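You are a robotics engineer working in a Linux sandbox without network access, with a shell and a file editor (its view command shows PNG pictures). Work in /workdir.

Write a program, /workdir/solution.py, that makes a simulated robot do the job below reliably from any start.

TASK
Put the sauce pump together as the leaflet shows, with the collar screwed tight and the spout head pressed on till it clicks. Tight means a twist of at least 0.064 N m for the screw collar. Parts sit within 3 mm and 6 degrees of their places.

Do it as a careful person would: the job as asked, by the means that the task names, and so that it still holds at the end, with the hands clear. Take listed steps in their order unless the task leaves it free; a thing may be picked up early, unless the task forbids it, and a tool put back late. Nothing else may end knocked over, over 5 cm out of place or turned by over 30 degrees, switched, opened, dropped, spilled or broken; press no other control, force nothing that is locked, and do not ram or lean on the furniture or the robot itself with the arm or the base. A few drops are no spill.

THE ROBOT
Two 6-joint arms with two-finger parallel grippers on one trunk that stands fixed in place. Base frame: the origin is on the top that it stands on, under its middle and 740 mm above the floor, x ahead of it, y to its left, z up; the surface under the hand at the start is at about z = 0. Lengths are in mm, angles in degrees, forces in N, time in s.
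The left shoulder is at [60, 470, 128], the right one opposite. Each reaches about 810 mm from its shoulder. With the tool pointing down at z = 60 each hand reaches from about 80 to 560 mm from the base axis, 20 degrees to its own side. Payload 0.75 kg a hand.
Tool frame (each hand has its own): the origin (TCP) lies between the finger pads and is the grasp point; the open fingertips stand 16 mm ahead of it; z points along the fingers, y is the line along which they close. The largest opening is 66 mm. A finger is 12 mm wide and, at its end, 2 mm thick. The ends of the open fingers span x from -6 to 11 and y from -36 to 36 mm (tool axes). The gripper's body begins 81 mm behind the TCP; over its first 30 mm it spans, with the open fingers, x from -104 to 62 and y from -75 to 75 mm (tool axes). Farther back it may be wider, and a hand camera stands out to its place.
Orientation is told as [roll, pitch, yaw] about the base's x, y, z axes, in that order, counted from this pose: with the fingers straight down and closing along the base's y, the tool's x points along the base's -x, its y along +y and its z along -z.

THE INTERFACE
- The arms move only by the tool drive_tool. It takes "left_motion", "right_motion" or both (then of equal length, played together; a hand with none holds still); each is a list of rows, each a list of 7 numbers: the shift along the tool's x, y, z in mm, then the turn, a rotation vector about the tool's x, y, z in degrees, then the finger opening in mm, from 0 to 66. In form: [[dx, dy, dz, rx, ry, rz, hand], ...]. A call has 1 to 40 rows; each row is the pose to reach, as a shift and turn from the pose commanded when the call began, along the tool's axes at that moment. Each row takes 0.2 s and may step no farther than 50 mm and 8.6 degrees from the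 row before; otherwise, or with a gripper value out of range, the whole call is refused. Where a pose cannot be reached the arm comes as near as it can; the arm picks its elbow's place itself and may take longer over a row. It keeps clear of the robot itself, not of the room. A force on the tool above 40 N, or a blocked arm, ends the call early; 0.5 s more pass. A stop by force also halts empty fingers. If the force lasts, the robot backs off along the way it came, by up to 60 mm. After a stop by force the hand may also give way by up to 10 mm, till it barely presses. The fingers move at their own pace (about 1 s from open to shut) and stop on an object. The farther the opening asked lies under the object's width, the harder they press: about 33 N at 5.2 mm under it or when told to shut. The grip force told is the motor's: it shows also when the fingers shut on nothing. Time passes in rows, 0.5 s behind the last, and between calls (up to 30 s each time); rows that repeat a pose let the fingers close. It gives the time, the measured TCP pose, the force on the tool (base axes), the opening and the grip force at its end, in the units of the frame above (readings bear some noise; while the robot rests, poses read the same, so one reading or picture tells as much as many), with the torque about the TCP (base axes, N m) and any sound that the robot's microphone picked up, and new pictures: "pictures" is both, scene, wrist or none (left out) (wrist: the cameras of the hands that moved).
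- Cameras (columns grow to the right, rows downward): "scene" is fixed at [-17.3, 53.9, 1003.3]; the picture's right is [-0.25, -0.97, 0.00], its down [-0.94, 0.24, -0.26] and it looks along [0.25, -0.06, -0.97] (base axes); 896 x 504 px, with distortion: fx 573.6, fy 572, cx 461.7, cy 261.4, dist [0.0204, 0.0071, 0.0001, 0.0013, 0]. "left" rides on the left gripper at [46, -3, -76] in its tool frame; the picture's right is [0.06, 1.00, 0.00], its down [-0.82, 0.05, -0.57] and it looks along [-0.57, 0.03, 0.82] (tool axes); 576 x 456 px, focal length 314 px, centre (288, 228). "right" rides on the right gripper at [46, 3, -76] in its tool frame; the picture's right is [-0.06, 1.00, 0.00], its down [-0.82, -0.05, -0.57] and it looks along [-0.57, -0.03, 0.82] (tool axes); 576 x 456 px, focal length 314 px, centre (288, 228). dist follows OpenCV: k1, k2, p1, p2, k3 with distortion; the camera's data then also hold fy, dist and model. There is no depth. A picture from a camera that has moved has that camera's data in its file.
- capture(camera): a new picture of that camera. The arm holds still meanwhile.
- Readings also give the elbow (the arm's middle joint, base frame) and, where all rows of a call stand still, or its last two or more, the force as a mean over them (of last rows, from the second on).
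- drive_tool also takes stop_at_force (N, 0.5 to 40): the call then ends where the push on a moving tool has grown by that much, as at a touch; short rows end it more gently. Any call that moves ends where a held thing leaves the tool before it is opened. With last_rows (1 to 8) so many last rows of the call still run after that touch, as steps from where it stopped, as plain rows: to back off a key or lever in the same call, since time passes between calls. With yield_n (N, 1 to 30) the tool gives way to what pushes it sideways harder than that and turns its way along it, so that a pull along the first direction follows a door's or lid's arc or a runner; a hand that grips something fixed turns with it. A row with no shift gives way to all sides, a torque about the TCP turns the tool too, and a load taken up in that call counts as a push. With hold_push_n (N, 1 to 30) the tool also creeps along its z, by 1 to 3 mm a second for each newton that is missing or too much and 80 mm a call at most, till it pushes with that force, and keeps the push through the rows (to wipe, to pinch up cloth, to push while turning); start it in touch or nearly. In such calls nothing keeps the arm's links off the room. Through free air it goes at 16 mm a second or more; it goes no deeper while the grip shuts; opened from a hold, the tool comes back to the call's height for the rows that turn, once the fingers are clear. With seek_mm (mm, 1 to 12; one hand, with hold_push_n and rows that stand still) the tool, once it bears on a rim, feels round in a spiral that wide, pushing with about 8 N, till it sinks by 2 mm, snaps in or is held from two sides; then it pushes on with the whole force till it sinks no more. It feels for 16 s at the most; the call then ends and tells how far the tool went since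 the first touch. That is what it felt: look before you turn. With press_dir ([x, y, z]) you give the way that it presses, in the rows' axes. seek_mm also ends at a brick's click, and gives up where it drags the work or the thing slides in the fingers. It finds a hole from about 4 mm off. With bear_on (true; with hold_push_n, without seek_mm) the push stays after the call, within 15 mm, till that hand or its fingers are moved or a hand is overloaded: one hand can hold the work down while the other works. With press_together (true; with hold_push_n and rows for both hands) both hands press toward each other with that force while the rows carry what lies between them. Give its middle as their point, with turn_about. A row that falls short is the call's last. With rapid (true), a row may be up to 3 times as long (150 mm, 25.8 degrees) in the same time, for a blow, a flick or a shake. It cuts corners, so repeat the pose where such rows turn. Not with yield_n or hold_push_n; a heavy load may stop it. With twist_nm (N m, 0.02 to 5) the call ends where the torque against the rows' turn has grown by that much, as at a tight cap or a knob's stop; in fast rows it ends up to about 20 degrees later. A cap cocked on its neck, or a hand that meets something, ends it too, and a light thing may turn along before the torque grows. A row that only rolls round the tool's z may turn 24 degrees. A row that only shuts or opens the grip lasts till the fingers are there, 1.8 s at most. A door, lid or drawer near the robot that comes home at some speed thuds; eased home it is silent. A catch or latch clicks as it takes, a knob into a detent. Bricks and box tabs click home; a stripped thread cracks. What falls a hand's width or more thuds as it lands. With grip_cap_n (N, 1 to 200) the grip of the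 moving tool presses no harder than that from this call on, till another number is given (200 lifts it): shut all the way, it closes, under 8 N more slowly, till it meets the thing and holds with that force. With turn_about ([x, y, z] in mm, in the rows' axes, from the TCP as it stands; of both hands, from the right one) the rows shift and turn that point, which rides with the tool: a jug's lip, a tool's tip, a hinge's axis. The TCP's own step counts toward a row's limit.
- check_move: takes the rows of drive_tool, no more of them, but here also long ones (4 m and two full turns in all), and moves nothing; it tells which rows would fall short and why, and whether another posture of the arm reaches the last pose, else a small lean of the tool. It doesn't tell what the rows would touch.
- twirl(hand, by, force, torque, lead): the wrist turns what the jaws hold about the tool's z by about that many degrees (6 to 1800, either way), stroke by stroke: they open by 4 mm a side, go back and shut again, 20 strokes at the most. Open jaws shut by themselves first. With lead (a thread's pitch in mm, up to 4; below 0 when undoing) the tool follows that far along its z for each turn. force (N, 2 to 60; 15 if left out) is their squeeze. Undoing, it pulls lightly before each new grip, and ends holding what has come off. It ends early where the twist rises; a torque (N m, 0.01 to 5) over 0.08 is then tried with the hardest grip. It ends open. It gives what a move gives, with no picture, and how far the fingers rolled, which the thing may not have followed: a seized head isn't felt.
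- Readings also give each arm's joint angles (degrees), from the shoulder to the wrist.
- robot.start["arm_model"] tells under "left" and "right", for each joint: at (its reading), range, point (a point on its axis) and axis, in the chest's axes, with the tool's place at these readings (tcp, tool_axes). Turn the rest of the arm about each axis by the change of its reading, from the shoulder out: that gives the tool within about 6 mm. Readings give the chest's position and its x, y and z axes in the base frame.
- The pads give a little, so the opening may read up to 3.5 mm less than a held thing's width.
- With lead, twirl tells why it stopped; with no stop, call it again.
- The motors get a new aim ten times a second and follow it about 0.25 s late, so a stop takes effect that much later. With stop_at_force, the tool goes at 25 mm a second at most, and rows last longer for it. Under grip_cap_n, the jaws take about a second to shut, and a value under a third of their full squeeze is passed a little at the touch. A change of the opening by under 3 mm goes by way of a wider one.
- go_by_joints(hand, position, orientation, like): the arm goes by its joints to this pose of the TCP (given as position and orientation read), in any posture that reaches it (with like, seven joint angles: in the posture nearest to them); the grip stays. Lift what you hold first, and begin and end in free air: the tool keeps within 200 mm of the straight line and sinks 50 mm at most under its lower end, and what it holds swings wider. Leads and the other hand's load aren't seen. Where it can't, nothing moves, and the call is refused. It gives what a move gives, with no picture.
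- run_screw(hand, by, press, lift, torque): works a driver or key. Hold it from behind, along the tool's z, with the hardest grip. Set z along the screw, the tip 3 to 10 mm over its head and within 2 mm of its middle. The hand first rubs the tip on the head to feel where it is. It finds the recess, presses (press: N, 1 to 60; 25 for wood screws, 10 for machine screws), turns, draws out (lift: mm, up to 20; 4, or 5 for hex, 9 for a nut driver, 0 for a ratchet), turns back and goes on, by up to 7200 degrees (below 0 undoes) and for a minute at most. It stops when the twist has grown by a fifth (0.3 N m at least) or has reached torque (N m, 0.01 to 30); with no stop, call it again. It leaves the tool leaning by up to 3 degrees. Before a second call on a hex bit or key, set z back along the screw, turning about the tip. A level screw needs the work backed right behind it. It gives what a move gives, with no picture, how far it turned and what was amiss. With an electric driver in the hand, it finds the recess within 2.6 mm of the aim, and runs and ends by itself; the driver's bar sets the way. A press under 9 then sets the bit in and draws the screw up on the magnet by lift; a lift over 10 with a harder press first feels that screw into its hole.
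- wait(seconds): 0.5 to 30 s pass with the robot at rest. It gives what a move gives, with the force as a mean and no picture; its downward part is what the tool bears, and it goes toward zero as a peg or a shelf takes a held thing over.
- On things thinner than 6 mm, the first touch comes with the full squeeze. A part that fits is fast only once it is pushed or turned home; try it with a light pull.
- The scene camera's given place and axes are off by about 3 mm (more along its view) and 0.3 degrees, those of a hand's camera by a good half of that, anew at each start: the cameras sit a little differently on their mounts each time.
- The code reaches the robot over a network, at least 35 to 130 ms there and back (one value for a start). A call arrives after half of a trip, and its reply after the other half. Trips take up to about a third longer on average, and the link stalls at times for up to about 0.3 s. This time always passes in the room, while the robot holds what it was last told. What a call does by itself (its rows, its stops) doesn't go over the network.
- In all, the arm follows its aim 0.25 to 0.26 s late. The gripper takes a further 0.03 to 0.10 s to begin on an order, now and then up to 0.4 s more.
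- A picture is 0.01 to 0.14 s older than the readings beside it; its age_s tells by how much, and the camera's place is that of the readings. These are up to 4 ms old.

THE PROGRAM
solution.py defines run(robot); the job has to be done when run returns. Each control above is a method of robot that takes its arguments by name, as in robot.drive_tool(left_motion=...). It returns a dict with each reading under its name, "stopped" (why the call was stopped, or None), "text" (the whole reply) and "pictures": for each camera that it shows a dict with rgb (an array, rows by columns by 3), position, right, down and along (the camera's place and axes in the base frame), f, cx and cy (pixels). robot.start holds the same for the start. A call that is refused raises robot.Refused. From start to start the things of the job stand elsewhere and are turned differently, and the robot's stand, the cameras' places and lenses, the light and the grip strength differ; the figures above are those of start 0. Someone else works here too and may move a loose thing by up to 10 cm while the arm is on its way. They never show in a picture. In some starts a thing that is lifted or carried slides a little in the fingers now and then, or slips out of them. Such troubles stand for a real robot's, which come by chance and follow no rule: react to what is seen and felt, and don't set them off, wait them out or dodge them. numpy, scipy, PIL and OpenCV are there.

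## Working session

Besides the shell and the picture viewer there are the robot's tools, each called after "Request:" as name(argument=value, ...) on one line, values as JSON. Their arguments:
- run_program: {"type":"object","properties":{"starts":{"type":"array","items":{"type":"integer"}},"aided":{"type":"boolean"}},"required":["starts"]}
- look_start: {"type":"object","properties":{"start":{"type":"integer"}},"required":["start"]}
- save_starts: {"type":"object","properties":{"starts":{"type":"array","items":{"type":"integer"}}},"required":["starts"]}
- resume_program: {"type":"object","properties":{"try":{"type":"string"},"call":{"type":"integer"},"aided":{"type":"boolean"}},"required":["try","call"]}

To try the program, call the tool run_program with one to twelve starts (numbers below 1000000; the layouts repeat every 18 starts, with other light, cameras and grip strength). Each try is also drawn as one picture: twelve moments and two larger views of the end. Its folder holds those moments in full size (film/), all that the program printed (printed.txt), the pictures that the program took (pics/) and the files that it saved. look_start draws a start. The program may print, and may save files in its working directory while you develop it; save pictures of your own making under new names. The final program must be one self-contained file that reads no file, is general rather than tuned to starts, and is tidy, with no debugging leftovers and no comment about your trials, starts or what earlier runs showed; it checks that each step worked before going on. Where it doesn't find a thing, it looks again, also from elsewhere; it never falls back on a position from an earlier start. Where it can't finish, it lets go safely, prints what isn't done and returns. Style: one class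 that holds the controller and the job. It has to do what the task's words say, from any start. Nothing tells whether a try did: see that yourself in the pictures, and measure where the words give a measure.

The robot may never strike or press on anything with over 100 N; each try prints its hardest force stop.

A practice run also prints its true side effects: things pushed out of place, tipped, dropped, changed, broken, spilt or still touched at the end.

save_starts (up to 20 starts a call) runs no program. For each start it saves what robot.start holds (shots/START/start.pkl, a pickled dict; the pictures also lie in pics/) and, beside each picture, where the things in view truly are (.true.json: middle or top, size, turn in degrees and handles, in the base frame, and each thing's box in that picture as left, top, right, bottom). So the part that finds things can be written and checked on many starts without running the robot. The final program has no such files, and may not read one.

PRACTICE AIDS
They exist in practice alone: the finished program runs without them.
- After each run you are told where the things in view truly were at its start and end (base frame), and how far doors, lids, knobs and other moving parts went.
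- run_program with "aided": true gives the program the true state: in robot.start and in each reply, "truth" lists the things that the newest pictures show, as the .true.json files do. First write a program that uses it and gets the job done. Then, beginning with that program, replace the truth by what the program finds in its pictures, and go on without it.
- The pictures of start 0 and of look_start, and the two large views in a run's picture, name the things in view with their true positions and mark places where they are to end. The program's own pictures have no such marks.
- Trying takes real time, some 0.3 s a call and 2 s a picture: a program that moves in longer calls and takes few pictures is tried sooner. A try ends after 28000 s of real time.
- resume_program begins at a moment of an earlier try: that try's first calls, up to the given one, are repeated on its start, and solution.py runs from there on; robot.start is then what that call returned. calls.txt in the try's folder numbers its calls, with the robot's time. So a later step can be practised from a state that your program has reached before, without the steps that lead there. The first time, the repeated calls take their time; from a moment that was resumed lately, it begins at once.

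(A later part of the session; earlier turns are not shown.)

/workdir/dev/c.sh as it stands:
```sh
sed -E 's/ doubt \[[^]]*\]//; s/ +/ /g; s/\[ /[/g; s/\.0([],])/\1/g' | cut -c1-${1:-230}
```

```bash
cd /workdir && cat src/70_steps.py
```

```text
    # ------------------------------------------------------------ taking and setting down

    def measure(self, views, part, reach):
        """Measures a loose part in close pictures; it counts as lost if it isn't about where it was."""
        self.ground(part)
        before = part.pose
        if reach > 10 and part.name in SWIVELS and abs(before[2, 2]) > .99:
            search_from(turned(before, SWIVELS[part.name]), views, part, self.solids(), grid(0, 0, 0, *[(reach, 2)] * 2, 0))
            self.refine(views, [part], spread_of(part), grid(0, 0, (3, 1), (2, 1), (2, 1), 0))
        else:
            self.refine(views, [part], spread_of(part), grid(0, 0, 0, (reach, 1), (reach, 1), 0))
        if part.match < .27:
            part.pose, part.lost = before, True
            raise RuntimeError(f"the {part.name} wasn't where it had been")
        moved = step_between(before, part.pose)
        if length(moved[3:]) > 12 or length(moved[:3]) > 12:
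            raise RuntimeError(f"the {part.name} had been moved")

    def sight(self, hand, part, reach):
        self.measure([self.look(hand)], part, reach)

    def check_grip(self, part):
        if abs(self.gap(part.hand) + 1 - part.width) > 4:
            raise RuntimeError(f"the {part.name} wasn't held")

    def check_hold(self, part, view):
        """Notices whether the part has left the fingers, slid in them or swung between them."""
        self.check_grip(part)
        if part.name == "ball":
            return
        before, down, best = part.pose, -view.tools[part.hand][2, :3], Record(match=-1.0)
        for slides, swings in (((0,), (0,)), (range(-4, 17), (0,)), (range(13), range(-30, 31, 2))):
            poses = [frame(PINCH, rot(Y * swing)) @ frame(-PINCH) @ before for swing in swings]
            steps = [[0, 0, 0, *(slide * down + aside * X)] for slide in slides for aside in np.arange(-2, 2.5, .5)]
            search_from(poses, [view], part, self.solids(), np.array(steps))
            self.refine([view], [part], HELD)
            if part.match > best.match + .08:
                best = Record(match=part.match, pose=part.pose)
            if best.match > (.4 if len(slides) > 1 else .55):
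                break
        part.match, part.pose = best.match, best.pose
        if part.name == "spring":
            if length((part.pose - before)[:3, 3]) > 6:
                raise RuntimeError("the spring slid in the fingers")
            part.pose = before  # its coils look too much alike to tell a small slide from a shift

    def face_flats(self, part, plan):
        """Turns the grasp onto two of the spring's flats, between which it can't swing; trial grips find them."""
        waves, gaps = [], []
        for turn in (-12, 12, 0):
            self.move(plan.hand, part.pose @ upright(0 * Z, turn) @ plan.grasp, pace=8)
            self.grip(plan.hand, 0)
            phase = np.radians(SPRING_FLATS * heading(self.tool(plan.hand)[:3, 1]))
            waves.append([np.cos(phase), np.sin(phase), 1])
            gaps.append(self.gap(plan.hand))
            self.grip(plan.hand, plan.width + plan.spare)
        narrowest = heading(-np.linalg.pinv(waves) @ gaps) / SPRING_FLATS
        turn = wrap(narrowest - heading((part.pose @ plan.grasp)[:3, 1]), 360 / SPRING_FLATS)
        plan.grasp = upright(0 * Z, turn) @ plan.grasp
        self.move(plan.hand, part.pose @ plan.grasp, pace=8)

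    def pinch(self, part, plan):
        """Closes the fingers on a part, after looks at it on the way there."""
        hand = self.fitter = plan.hand
        self.park(OTHER[hand])
        self.opening[hand] = min(OPEN, plan.width + plan.spare)
        self.failed_grasps.append(part.pose @ plan.grasp)
        self.go_over(hand, backed(part.pose @ plan.grasp, 45))
        self.sight(hand, part, 25)
        self.settle(hand, backed(part.pose @ plan.grasp, 22), 1.5)
        self.sight(hand, part, 6)
        self.settle(hand, backed(part.pose @ plan.grasp, 22), .8)
        self.move(hand, part.pose @ plan.grasp, pace=8)
        if part.name == "spring" and tilt_of(part.pose) < 5:
            self.face_flats(part, plan)
        self.sight(hand, part, 2)
        self.grip(hand, 0)
        if abs(self.gap(hand) + 1 - plan.width) > 4:
            self.grip(hand, plan.width + plan.spare)
            part.lost = True
            raise RuntimeError(f"the fingers missed the {part.name}")
        part.stood = part.pose
        self.take_hold(part, hand, plan)

    def take_hold(self, part, hand, plan):
        """Counts a part as held; the closing jaws have centred and squared it."""
        part.pose, part.hand, part.width = inverse(self.tool(hand)) @ self.world_pose(part), hand, plan.width
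        pinch = carry(part.pose @ plan.grasp, PINCH)
        squared = rot(np.degrees(np.cross(part.pose[:3, 2], -Y * part.pose[1, 2])))
        if part.name == "lid":
            squared = rot(Z * -wrap(yaw_of(part.pose), 90)) @ squared
        part.pose = frame(pinch * [1, 0, 1], squared) @ frame(-pinch) @ part.pose

    def take(self, part, plan):
        self.pinch(part, plan)
        here = self.tool(plan.hand)
        self.move(plan.hand, shifted(here, 12 * Z), shifted(here, 30 * Z), pace=8)
        self.check_hold(part, self.look(plan.hand))
        self.failed_grasps.pop()

    def holding_at(self, part, goal, height):
        return shifted(goal, Z * height) @ inverse(part.pose)

    def height_over(self, part, goal):
        return self.world_pose(part)[2, 3] - goal[2, 3]

    def ease_down(self, part, goal, height, end, rims=()):
        """Lowers a held part, steering as it goes, till it touches something; gives the height that it got to."""
        hand, forces, lowest = part.hand, [], end - 16 * (part.name not in DROPPED or not rims)
        while height > lowest:
            at_rim = any(-6 < height - rim < 8 for rim in rims)
            height = max(lowest, height - (1.1 if at_rim else 2.6))
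            self.steer(hand, [self.reach(hand, self.holding_at(part, goal, height))] * 2)
            forces.append(self.reply[hand + "_ft_force"][2])
            if forces[-1] > np.clip(np.percentile(forces, 60), 2.5, 4.5) + (3 if at_rim else 4.5):
                break
        return self.height_over(part, goal)

    def release(self, part, spare=14.0):
        """Stops pressing, opens the fingers and draws them back."""
        hand, here = part.hand, self.tool(part.hand)
        self.goal[hand] = self.joints[hand]
        self.grip(hand, 0)
        part.pose, part.hand = self.world_pose(part), None
        self.grip(hand, part.width + spare)
        self.draw_back(hand, here)

    def draw_back(self, hand, pose):
        poses = [backed(pose, back) for back in (10, 20, 30, 40)]
        self.move(hand, *(one for one in poses if self.joints_to(hand, one) is not None), pace=8)

    def set_down(self, part, goal):
        hand = part.hand
        self.go_over(hand, self.holding_at(part, goal, 26))
        self.settle(hand, self.holding_at(part, goal, 16), 1.5)
        self.check_hold(part, self.look(hand))
        if self.ease_down(part, goal, 16, 0) > 10:
            raise RuntimeError(f"something was in the {part.name}'s way")
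        self.release(part)
        part.pose = frame([*part.pose[:2, 3], goal[2, 3]], goal[:3, :3])
        self.sight(hand, part, 8)

    def seat(self, name, turn):
        """Where a part's foot belongs; the turn counts from the jar's."""
        fit = FITS[name]
        base = self.things[fit.base].pose
        mouth = carry(base, Z * (fit.seat + fit.rims[0]))
        if name == "collar":
            mouth = .3 * mouth + .7 * top_of(self.things["barrel"])
        yaw = yaw_of(base if name == "barrel" else self.things["jar"].pose)
        return upright([*mouth[:2], base[2, 3] + fit.seat], yaw + turn)

    def plan_fit(self, part):
        fit = FITS[part.name]
        goals = [(shifted(self.seat(part.name, turn), Z * fit.release), 0) for turn in fit.turns]
        return self.plan(part, goals, fit.lean, fit.rims[0] - fit.release + 12)

    def sight_square(self, barrel):
        """Measures how the square under the barrel's flange is turned."""
        views = self.views_of(carry(barrel.pose, 75 * Z), (-50, 50), -25, 200)
        self.measure(views, barrel, 25)
        square, poses = body_of("square", barrel.pose), turned(barrel.pose, np.arange(-45, 45, 1.5))
        search_from(poses, views, square, (), grid(0, 0, 0, (.5, .5), (.5, .5), 0))
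        barrel.pose = upright(barrel.pose[:3, 3], yaw_of(square.pose))

    def hand_over(self, part, plan):
        """Shows a held part to the other hand, which looks at it and takes it."""
        giver, taker, views = part.hand, OTHER[part.hand], []
        self.go_over(giver, plan.meeting @ inverse(part.pose))
        self.check_hold(part, self.look(giver))
        self.opening[taker] = min(OPEN, plan.width + 20)
        self.go_over(taker, backed(self.world_pose(part) @ plan.grasp, 70))
        for back, reach in ((70, 12), (30, 3)):
            self.settle(taker, backed(self.world_pose(part) @ plan.grasp, back), 1.5)
            views.append(self.look(taker))
            self.refine(views, [part], (3, 3, 3, 5, 5, 5), grid(0, 0, 0, *[(reach, 1.5)] * 3))
        if part.match > .27:
            self.settle(taker, backed(self.world_pose(part) @ plan.grasp, 22), .8)
            self.move(taker, self.world_pose(part) @ plan.grasp, pace=8)
            self.grip(taker, 0)
        taken = abs(self.gap(taker) + 1 - plan.width) < 4
        if taken:
            self.take_hold(part, taker, plan)
        free = OTHER[part.hand]
        self.grip(free, self.gap(free) + 14)
        self.draw_back(free, self.tool(free))
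        self.park(free)
        if not taken:
            raise RuntimeError(f"the {part.name} wasn't handed over")

    def turn_over(self, part):
        """Stands up a part that can only be taken by its foot, by way of the other hand."""
        plan = self.plan(part, [(part.pose, 0)], 180, 0)
        if plan:
            self.take(part, plan)
            meeting = self.plan_meeting(part)
            if meeting is None:
                self.failed_grasps.append(part.stood @ plan.grasp)
                raise RuntimeError(f"no way was found to hand the {part.name} over")
            self.hand_over(part, meeting)
            self.put_aside(part)

    def fetch(self, part):
        """Takes a part so that it can be fitted, after standing it in a better place if need be."""
        plan = self.plan_fit(part)
        if part.name != "lid" and (plan is None or plan.cost > 6):
            goals = []
            for spot, cost in self.free_spots(part):
                for yaws in ((0, 180), (60, 240), (120, 300)) if part.name == "head" else (ANY_TURN,):
                    onward = self.plan_fit(Record(name=part.name, pose=upright(spot, yaws[0])))
                    goals += [(upright(spot, yaw), cost + onward.cost) for yaw in yaws if onward]
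            aside = self.plan(part, goals, 90, 0)
            if aside and (plan is None or aside.cost + 3 < plan.cost):
                self.take(part, aside)
                self.set_down(part, aside.goal)
            elif plan is None and tilt_of(part.pose) > 45:
                self.turn_over(part)
        if part.name == "barrel" and tilt_of(part.pose) < 5:
            self.sight_square(part)
        plan = self.plan_fit(part)
        if plan is None:
            part.lost = True
            raise RuntimeError(f"no way was found to take the {part.name}")
        self.take(part, plan)

    def put_aside(self, part):
        """Stands a held part on a free spot; the lid, and a part that can't be stood up, go back to where they lay."""
        spots = self.free_spots(part) if part.name != "lid" else ()
        options = [(cost + self.strain(part.hand, pose) + 12 / max(.01, self.room([pose], part.width + 14)), goal)
                   for spot, cost in spots for goal in turned(frame(spot), ANY_TURN)
                   for pose in [self.holding_at(part, goal, 5)]]
        self.set_down(part, min(options + [(200, part.stood)], key=lambda option: option[0])[1])

    # ------------------------------------------------------------ fitting

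    def sight_pump(self, views):
        """Measures what has been built so far; once the lid is on, the jar and the parts go where that is seen."""
        cover = self.things[self.built[:2][-1]]
        before = cover.pose
        self.refine(views, [cover], (.3, .3, 2, 3, 3, 1), grid(0, 0, (4, 2), (8, 1), (8, 1), 0))
        if cover.seen < 20 or cover.match < .35:
            cover.pose, self.things["jar"].lost = before, cover.seen >= 20
        if self.things["jar"].lost:
            raise RuntimeError("the jar wasn't where it had been")
        for name in set(self.built) - {cover.name}:
            self.things[name].pose = cover.pose @ inverse(before) @ self.things[name].pose
        tops = [self.things[name] for name in ("barrel", "plunger") if name in self.built]
        for part in tops:
            part.pose = upright([*top_of(part)[:2], self.seat(part.name, 0)[2, 3]], yaw_of(part.pose))
        if tops:
            self.refine(views, tops, (.4, .4, .1, 1.2, 1.2, .15))

    def easiest_turn(self, part):
        """The turn at which a held part is best fitted."""
        fit, costs = FITS[part.name], {}
        for turn in fit.turns:
            poses = [self.holding_at(part, self.seat(part.name, turn), up) for up in (fit.rims[0] + 12, fit.release)]
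            costs[turn] = (3 * self.strain(part.hand, poses[0]) + self.strain(part.hand, poses[1])
                           + 12 / max(.01, self.room(poses, part.width + 14, self.built)))
        if min(costs.values()) > 100 or tilt_of(part.pose @ frame(axes=DOWN)) > fit.lean + 12:
            raise RuntimeError(f"the {part.name} couldn't be fitted as it was held")
        return min(costs, key=costs.get)

    def look_past(self, part, views):
        """Adds a picture to the views, and measures the held part and what it goes on."""
        views.append(self.look(part.hand))
        self.check_hold(part, views[-1])
        self.sight_pump(views)

    def line_up(self, part, turn):
        """Holds the part over its place, after a look past it at what it goes on."""
        hand, entry, views = part.hand, FITS[part.name].rims[0], []
        for height, aside in ((48, 140) if part.name == "lid" else (22, -26), (14, 0)):
            pose = self.holding_at(part, self.seat(part.name, turn), entry + height)
            ways = [shifted(pose, unit(pose[:3, 0] * [1, 1, 0]) * aside * share) for share in (1, .7, .4, 0)]
            pose = next((one for one in ways if self.strain(hand, one) < np.inf), None)
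            if pose is not None:
                if not views:
                    self.go_over(hand, pose)
                self.settle(hand, pose, 1.5)
                self.look_past(part, views)

    def wiggle(self, part, goal, height):
        """Turns a part to and fro on the rim that it has landed on, and eases it on down if it then sinks in."""
        hand = part.hand
        joints = self.reach(hand, self.holding_at(part, goal, height - 4))
        lead = self.leading(hand, [joints])[0] - joints
        for pose in turned(goal, WIGGLES[part.name]):
            self.goal[hand] = self.reach(hand, self.holding_at(part, pose, height - 4))
            self.drive(hand, [self.goal[hand] + lead] * 2)
            if self.height_over(part, goal) < height - 2:
                return self.ease_down(part, pose, height - 4, FITS[part.name].release)
        return height

    def insert(self, part, turn):
        """Lowers a held part into its place; where it lands on a rim, it is lifted and tried a little aside."""
        hand, fit = part.hand, FITS[part.name]
        height, self.heard = fit.rims[0] + 7, ""
        for hop in HOPS:
            goal = shifted(self.seat(part.name, turn), rot(Z * yaw_of(self.tool(hand))) @ hop)
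            if height > fit.rims[0]:
                self.settle(hand, self.holding_at(part, goal, height), .5)
            height = self.ease_down(part, goal, height, fit.release, fit.rims)
            if part.name in WIGGLES and abs(height - fit.rims[-1]) < 3.5:
                height = self.wiggle(part, goal, height)
            if height < fit.release + 3.5:
                self.check_grip(part)
                return goal
            self.move(hand, self.holding_at(part, goal, height + 9), pace=5)
            self.look_past(part, [])
            height = max(self.height_over(part, goal), min(fit.rims, key=lambda rim: abs(rim - height)) + 7)
        raise RuntimeError(f"the {part.name} didn't go into its place")

    def press_home(self, head, goal):
        """Presses the head straight down, harder step by step, till it is heard to snap on."""
        hand = head.hand
        for force in range(4, 33, 4):
            if "snap" in self.heard or self.reply[hand + "_ft_force"][2] > 30:
                return
            height = self.height_over(head, goal)
            self.goal[hand], joints = (self.reach(hand, self.holding_at(head, goal, height + up)) for up in (2, 0))
            pose, lines, points = chain(hand, joints)
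            push = -force * GIVE * joint_twists(lines, points, pose[:3, 3])[5]
            self.drive(hand, self.leading(hand, [joints] * 3) + push)

    def put_in(self, part):
        """Brings a part to its place and lets it go there; one that is still in the hand is first taken anew."""
        if part.hand:
            self.put_aside(part)
        self.fetch(part)
        turn = self.easiest_turn(part)
        self.line_up(part, turn)
        goal = self.insert(part, turn)
        if part.name == "head":
            self.press_home(part, goal)
        self.release(part, 10 if part.name in DROPPED else 14)

    def roll(self, hand, pose, angle):
        """Rolls the wrist's last joint to an angle, clockwise from above, with the rest of the arm as for the pose."""
        end = np.r_[self.reach(hand, pose)[:5], -SIDE[hand] * angle]
        path = np.linspace(self.goal[hand], end, int(abs(end - self.goal[hand])[5] / 7) + 2)
        self.steer(hand, [*path[1:], end, end])

    def stroke(self, hand, collar, axes, way, squeeze):
        """Grips the collar lightly and turns it by a wrist's reach; tells whether the twist rose on the way."""
        lowest = self.seat("collar", 0)[2, 3]
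        self.grip(hand, OPEN)
        self.roll(hand, frame(collar.pose[:3, 3] + TURNING_HEIGHT * Z, axes), -150 * way)
        self.grip(hand, 0, squeeze)
        for angle in range(-130, 151, 20):
            collar.pose[2, 3] = np.clip(collar.pose[2, 3] - way * THREAD_PITCH * 20 / 360, lowest, lowest + 7)
            self.roll(hand, frame(collar.pose[:3, 3] + TURNING_HEIGHT * Z, axes), angle * way)
            if way > 0 and self.reply[hand + "_moment"][2] > TIGHT_TWIST:
                return True
        return False

    def screw_on(self, collar, cocked=False):
        """Screws the collar down till the wrist feels the twist rise; a cocked one is undone first."""
        hand, self.tight = self.fitter, False
        axes = pointing(heading(collar.pose[:3, 3] - SHOULDER[hand]))
        above = frame(collar.pose[:3, 3] + 55 * Z, axes)
        self.grip(hand, OPEN)
        if length(self.tool(hand)[:3, 3] - above[:3, 3]) > 20:
            self.go_over(hand, above)
        self.settle(hand, above, 1.5)
        self.sight(hand, collar, 4)
        self.settle(hand, frame(collar.pose[:3, 3] + 42 * Z, axes), .6)
        self.move(hand, frame(collar.pose[:3, 3] + TURNING_HEIGHT * Z, axes), pace=8)
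        for _ in range(2 * cocked):
            self.stroke(hand, collar, axes, -1, 20)
        self.tight = any(self.stroke(hand, collar, axes, 1, squeeze) for squeeze in (8, 8, 8, 12, 16))
        self.grip(hand, OPEN)
        self.move(hand, shifted(self.tool(hand), 25 * Z), shifted(self.tool(hand), 62 * Z), pace=12)
        if not self.tight:
            raise RuntimeError("the collar didn't get tight")

    def press_again(self, head):
        """Takes hold of the head where it sits on the stem, turns it toward the label and presses it home."""
        plan = self.plan_fit(head)
        if plan is None:
            raise RuntimeError("no way was found to take the head")
        self.pinch(head, plan)
        goal = self.seat("head", FITS["head"].turns[0])
        self.move(plan.hand, self.holding_at(head, goal, self.height_over(head, goal)), pace=8)
        self.press_home(head, goal)
        self.release(head)
```

```bash
cd /workdir && cat dev/s.sh dev/m4.py dev/drop.py dev/wrap.py | cut -c1-260; cat dev/pics.py | head -30
```

```text
#!/bin/bash
# s.sh RUNGLOB [pattern] [width]
for d in /workdir/runs/$1; do echo "== $(basename $d)"; grep -E "${2:-PRINT|TOUCH|DONE|Trace|Error|screw_on|>>|turn_in}" $d/dev.txt | grep -v "drive_tool hardest\|capture taken" | bash /workdir/dev/c.sh ${3:-150}; done
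def tr(job,n):
    t=job.robot.truth.get(n)
    return f"{n}:{t['centre']} z{t['foot_top_z']} yaw{t['yaw']} tilt{t['tilt']}" if t else n+':?'
def feel(job,h): return f"F{np.array(job.reply[h+'_ft_force'])} gap{job.gap(h)}"
def traced(name,after):
    f=getattr(PumpJob,name)
    def g(self,*a,**k):
        t=time.process_time(); r=f(self,*a,**k); self.dt=time.process_time()-t; after(self,r,*a,**k); return r
    setattr(PumpJob,name,g)
_refine=PumpJob.refine
def refine(self,views,bodies,spread,steps=None):
    old=[b.pose for b in bodies]; _refine(self,views,bodies,spread,steps); who=sys._getframe(1).f_code.co_name
    if who=='scan' or not views: return
    for b,o in zip(bodies,old):
        w=self.world_pose(b); self.robot.say(' ',who,b.name,'by',step_between(o,b.pose).round(1),'m%.2f s%.0f'%(b.match,b.seen),'at',w[:3,3].round(1),'yaw%.0f tilt%.1f'%(yaw_of(w),tilt_of(w)),('in %s'%b.pose[:3,3].round(1)) if b.hand else '',tr(self,b.name))
    for k,v in enumerate(views[-2:] if who=='is_seated' else views[-1:]): snap(self,v,bodies,who+'_'+bodies[0].name+'ab'[k])
PumpJob.refine=refine
def brief(b): return f"{middle_of(b).round().astype(int)} y{yaw_of(b.pose):.0f} t{tilt_of(b.pose):.0f} m{b.match:.2f} s{b.seen:.0f}"
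traced('scan',lambda s,r,V,n,*a: s.robot.say('scan',n,len(V),'t%.0f'%s.dt,*[brief(b)+' |' for b in r[:2]],tr(s,n)))
traced('plan',lambda s,r,p,g,l,h: hasattr(p,'shape') and s.robot.say('plan',p.name,'none' if r is None else f'{r.hand} {r.cost:.1f} {r.spare} {s.joints_to(r.hand,p.pose@r.grasp).round()} {r.goal[:3,3].round()}','t%.1f'%s.dt))
_ease=PumpJob.ease_down
def ease(s,p,g,a,b,rims=()):
    mv=s.steer; log=[]
    def move(*x,**k):
        mv(*x,**k); log.append((s.reply[p.hand+'_ft_force'][2],*(rot(-Z*yaw_of(s.tool(p.hand)))@(s.world_pose(p)[:3,3]-g[:3,3]))))
    s.steer=move
    try: r=_ease(s,p,g,a,b,rims)
    finally: del s.steer
    log=np.array(log); s.robot.say('ease',p.name,'SET' if not rims else 'HOME' if r<b+3.5 else 'TOUCH','h%.1f'%r,'off',log[:,1:3].mean(0).round(1),log[:,1:3].std(0).round(1),'last',log[-1,1:3].round(1),'Fz',*['%.0f'%f for f in log[:,0]])
    return r
PumpJob.ease_down=ease
traced('sight_square',lambda s,r,p: s.robot.say('square err %.1f'%wrap(yaw_of(p.pose)-s.robot.truth.get('barrel',{}).get('yaw',0),90),'lid err %.1f'%wrap(yaw_of(s.things['lid'].pose)-s.robot.truth.get('lid',{}).get('yaw',0),90)))
traced('press_home',lambda s,r,p,g: s.robot.say('press_home',s.heard,(s.world_pose(p)-g)[:3,3].round(1),feel(s,p.hand)))
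_stroke=PumpJob.stroke
def stroke(s,h,c,*a):
    mv=s.steer; log=[]
    def move(*x,**k):
        mv(*x,**k); log.append((s.reply[h+'_moment'][2],*(s.tool(h)-c.pose)[:3,3],s.gap(h)))
    s.steer=move
    try: r=_stroke(s,h,c,*a)
    finally: del s.steer
    log=np.array(log); s.robot.say('stroke',a[1:],r,'xyz',log[:,1:4].min(0).round(1),log[:,1:4].max(0).round(1),'gap',log[1,4],'M',*['%.0f'%(100*f) for f in log[:,0]]); return r
PumpJob.stroke=stroke
traced('wiggle',lambda s,r,p,g,h: s.robot.say('wiggle',p.name,'from %.1f to %.1f'%(h,r),'turn %.1f'%wrap(yaw_of(s.world_pose(p))-yaw_of(g)),feel(s,p.hand)))
traced('plan_meeting',lambda s,r,p: s.robot.say('meeting',r and (r.cost,r.meeting[:3,3],s.joints_to(p.hand,r.meeting@inverse(p.pose)).round(),s.joints_to(OTHER[p.hand],r.meeting@r.grasp).round()),'t%.1f'%s.dt))
traced('screw_on',lambda s,r,*a,**k: s.robot.say('screw_on',s.tight,k))
traced('pinch',lambda s,r,p,pl: s.robot.say('pinch',p.name,'gap',s.gap(pl.hand)))
traced('press_again',lambda s,r,p: s.robot.say('press_again',s.heard))
def peeked(s,v,*a):
    snap(s,v,[],'peek%d'%len(s.built)); f=lambda *a: shades(v,s.things['barrel'].pose,*a)
    s.robot.say('peek',len(s.built),'wall %.0f flange %.0f glint %.0f ring %.0f core %.0f'%(np.median(f(100,12)),np.median(f(86.4,20)),np.percentile(f(16,1,2,3,4,5),96),np.median(f(63,9,10,11,12,13).max(0)),np.median(f(63,5,6,7))))
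traced('peek',peeked)
traced('face_label',lambda s,r,*a: s.robot.say('label: jar yaw %.0f'%yaw_of(s.things['jar'].pose),tr(s,'jar')))
traced('calibrate',lambda s,r,V: s.robot.say('cal',len(V),'t%.1f'%s.dt,*[(n,step_between(b.guess,b.pose)[2:5].round(1),round(b.match,2)) for n,b in s.things.items() if n in LARGE]))
traced('get_to_know_table',lambda s,r: checkpoint(s,'cal'))
traced('fit',lambda s,r,n: (s.robot.say('DONE',tr(s,n),s.heard),checkpoint(s,n)))
_print=print; JOB=[]
def print(*a):
    JOB[0].robot.say('PRINT',*a); _print(*[str(x)[:90] for x in a])
def safe(f):
    def run(robot):
        job=PumpJob(Spy(robot)); JOB[:]=[job]
        try: f(job)
        except Exception: job.robot.say(traceback.format_exc()); _print(traceback.format_exc()[-300:])
    return run
_drive=PumpJob.drive
def drive_(s,hand,commands,*a,**k):
    if not hasattr(s,'to_drop'):
        s.rng=np.random.default_rng(int(abs(10*sum(s.robot.start['left_position'])))+SEED); s.to_drop=list(s.rng.choice(DROP_FROM,DROPS,replace=False)); s.robot.say('TO DROP',*s.to_drop)
    p=s.held(hand)
    if p and p.name in s.to_drop and len(commands)>9 and sys._getframe(2).f_code.co_name=='go_over' and (p.name!='head' or tilt_of(p.stood)<45):
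        s.to_drop.remove(p.name); n=s.rng.integers(2,len(commands)-3)
        _drive(s,hand,commands[:n]); s.robot.say('FORCED',p.name,s.world_pose(p)[:3,3].round()); s.opening[hand]=min(66.,p.width+10); _drive(s,hand,commands[n:n+3]); s.goal[hand]=s.joints[hand]
        raise RuntimeError('forced drop of the '+p.name)
    return _drive(s,hand,commands,*a,**k)
PumpJob.drive=drive_
_kt=PumpJob.keep_trying
def kt(s,step,*a):
    r=_kt(s,step,*a)
    if not r and a and a[0] in DROPPED:
        s.robot.say('PRINT pretend',a[0]); s.built.append(a[0]); s.things[a[0]].pose=s.seat(a[0],0); s.things[a[0]].hand=None; return True
    return r
PumpJob.keep_trying=kt
SEED,DROPS,DROP_FROM=0,2,list(FITS)
# ---------------------------------------------------------------- DEV
import pickle, time, os, sys, traceback, glob
np.set_printoptions(precision=2, suppress=True, linewidth=200)
TN={'sauce jar':'jar','pump lid':'lid','pump barrel':'barrel','valve ball':'ball','pump spring':'spring','plunger':'plunger','screw collar':'collar','spout head':'head','green parts tray':'parts tray','green lid tray':'lid tray'}
def true_pose(t):
    n=TN[t['name']]; p=np.array([*t['centre'][:2],t['foot_top_z'][0]]); yaw=t['yaw']
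    if n=='head':
        yaw-=90; p[:2]-=27.5*np.array([np.cos(np.radians(yaw)),np.sin(np.radians(yaw))])
    return upright(p,yaw)
class Spy:
    def __init__(s,robot):
        s.r=robot; s.n=0; s.truth={}; s.Refused=robot.Refused; s.start=robot.start; s.f=open('log.pkl','wb'); s.t=open('dev.txt','w'); s.put('start',{},robot.start)
    def put(s,name,kw,r):
        e={k:v for k,v in r.items() if k!='pictures'}; e['call']=name; e['kw']=kw; e['n']=s.n
        e['pictures']={c:{**{k:v for k,v in p.items() if k!='rgb'},'png':cv2.imencode('.png',np.asarray(p['rgb'])[:,:,::-1])[1].tobytes()} for c,p in (r.get('pictures') or {}).items()}
        for t in r.get('truth') or []: s.truth[TN.get(t['name'],t['name'])]=t
        pickle.dump(e,s.f); s.f.flush()
        extra=[l for l in r.get('text','').split('\n') if not l.startswith(('left','right','time_s','chest','hardest press','stops so far','taken')) and l.strip()]
        if extra and name!='start': s.say('  >>',name,' | '.join(extra)[:400])
    def say(s,*a): s.t.write(" ".join(map(str,(s.n,*a)))+"\n"); s.t.flush()
    def __getattr__(s,name):
        f=getattr(s.r,name)
        def call(**kw):
            r=f(**kw); s.n+=1; s.put(name,kw,r); return r
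        return call
def dots(im,uv,col=(255,0,255),sc=1,org=(0,0),r=8):
    for u,v in uv:
        if abs(u)<3000 and abs(v)<3000: cv2.circle(im,(int(round(((u-org[0]+.5)*sc-.5)*8)),int(round(((v-org[1]+.5)*sc-.5)*8))),r,col,-1,cv2.LINE_AA,3)
def snap(job,v,bodies,tag,others=None):
    im=cv2.resize(v.rgb,None,fx=2,fy=2,interpolation=cv2.INTER_CUBIC)
    for b,col in zip(bodies,[(255,0,255),(0,255,255)]*9):
        rows,pl,n=seen_edges(v,b,job.solids() if others is None else others); dots(im,pl[in_sight(v,pl)&(rows[:,9]>0)],col,2)
    os.makedirs('ov',exist_ok=True); cv2.imwrite(f'ov/{job.robot.n:04d}_{tag}.jpg',im[:,:,::-1],[1,88])
def checkpoint(job,tag):
    pickle.dump(({k:v for k,v in job.__dict__.items() if k!='robot'},job.robot.truth),open(f'ck_{tag}.pkl','wb')); job.robot.say('CHECKPOINT',tag)
def restore(job,path):
    d,t=pickle.load(open(path,'rb')); job.__dict__.update(d); job.robot.truth={**t,**job.robot.truth}; job.note(job.robot.start)
    for b in job.things.values(): b.shape=SHAPES[b.name]
import sys
exec(open('/workdir/dev/lib.py').read())
# pics.py RUN a b step scale cols crop names
L=loadlog(sys.argv[1],False); a,b,st=map(int,sys.argv[2:5]); sc=float(sys.argv[5]); cols=int(sys.argv[6]); crop=[int(x) for x in sys.argv[7].split(',')]; names=sys.argv[8].split(',') if len(sys.argv)>8 else []
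ims=[]
for e in [e for e in L[a:b+1] if e['pictures']][::st]:
    c,p=list(e['pictures'].items())[0]; im=cv2.imdecode(np.frombuffer(p['png'],np.uint8),1)[:,:,::-1]
    if c!='scene': im=im[crop[1]:crop[3],crop[0]:crop[2]][::-1,::-1]
    ims.append(label(cv2.resize(im,None,fx=sc,fy=sc,interpolation=cv2.INTER_AREA if sc<1 else cv2.INTER_CUBIC),e['n']))
    if names: print(e['n'],*[f"{TN[t['name']]} {t['centre']} z{t['foot_top_z']} y{t['yaw']} t{t['tilt']}".replace('.0','') for t in e.get('truth',[]) if TN.get(t['name']) in names])
mont(ims,cols)
```

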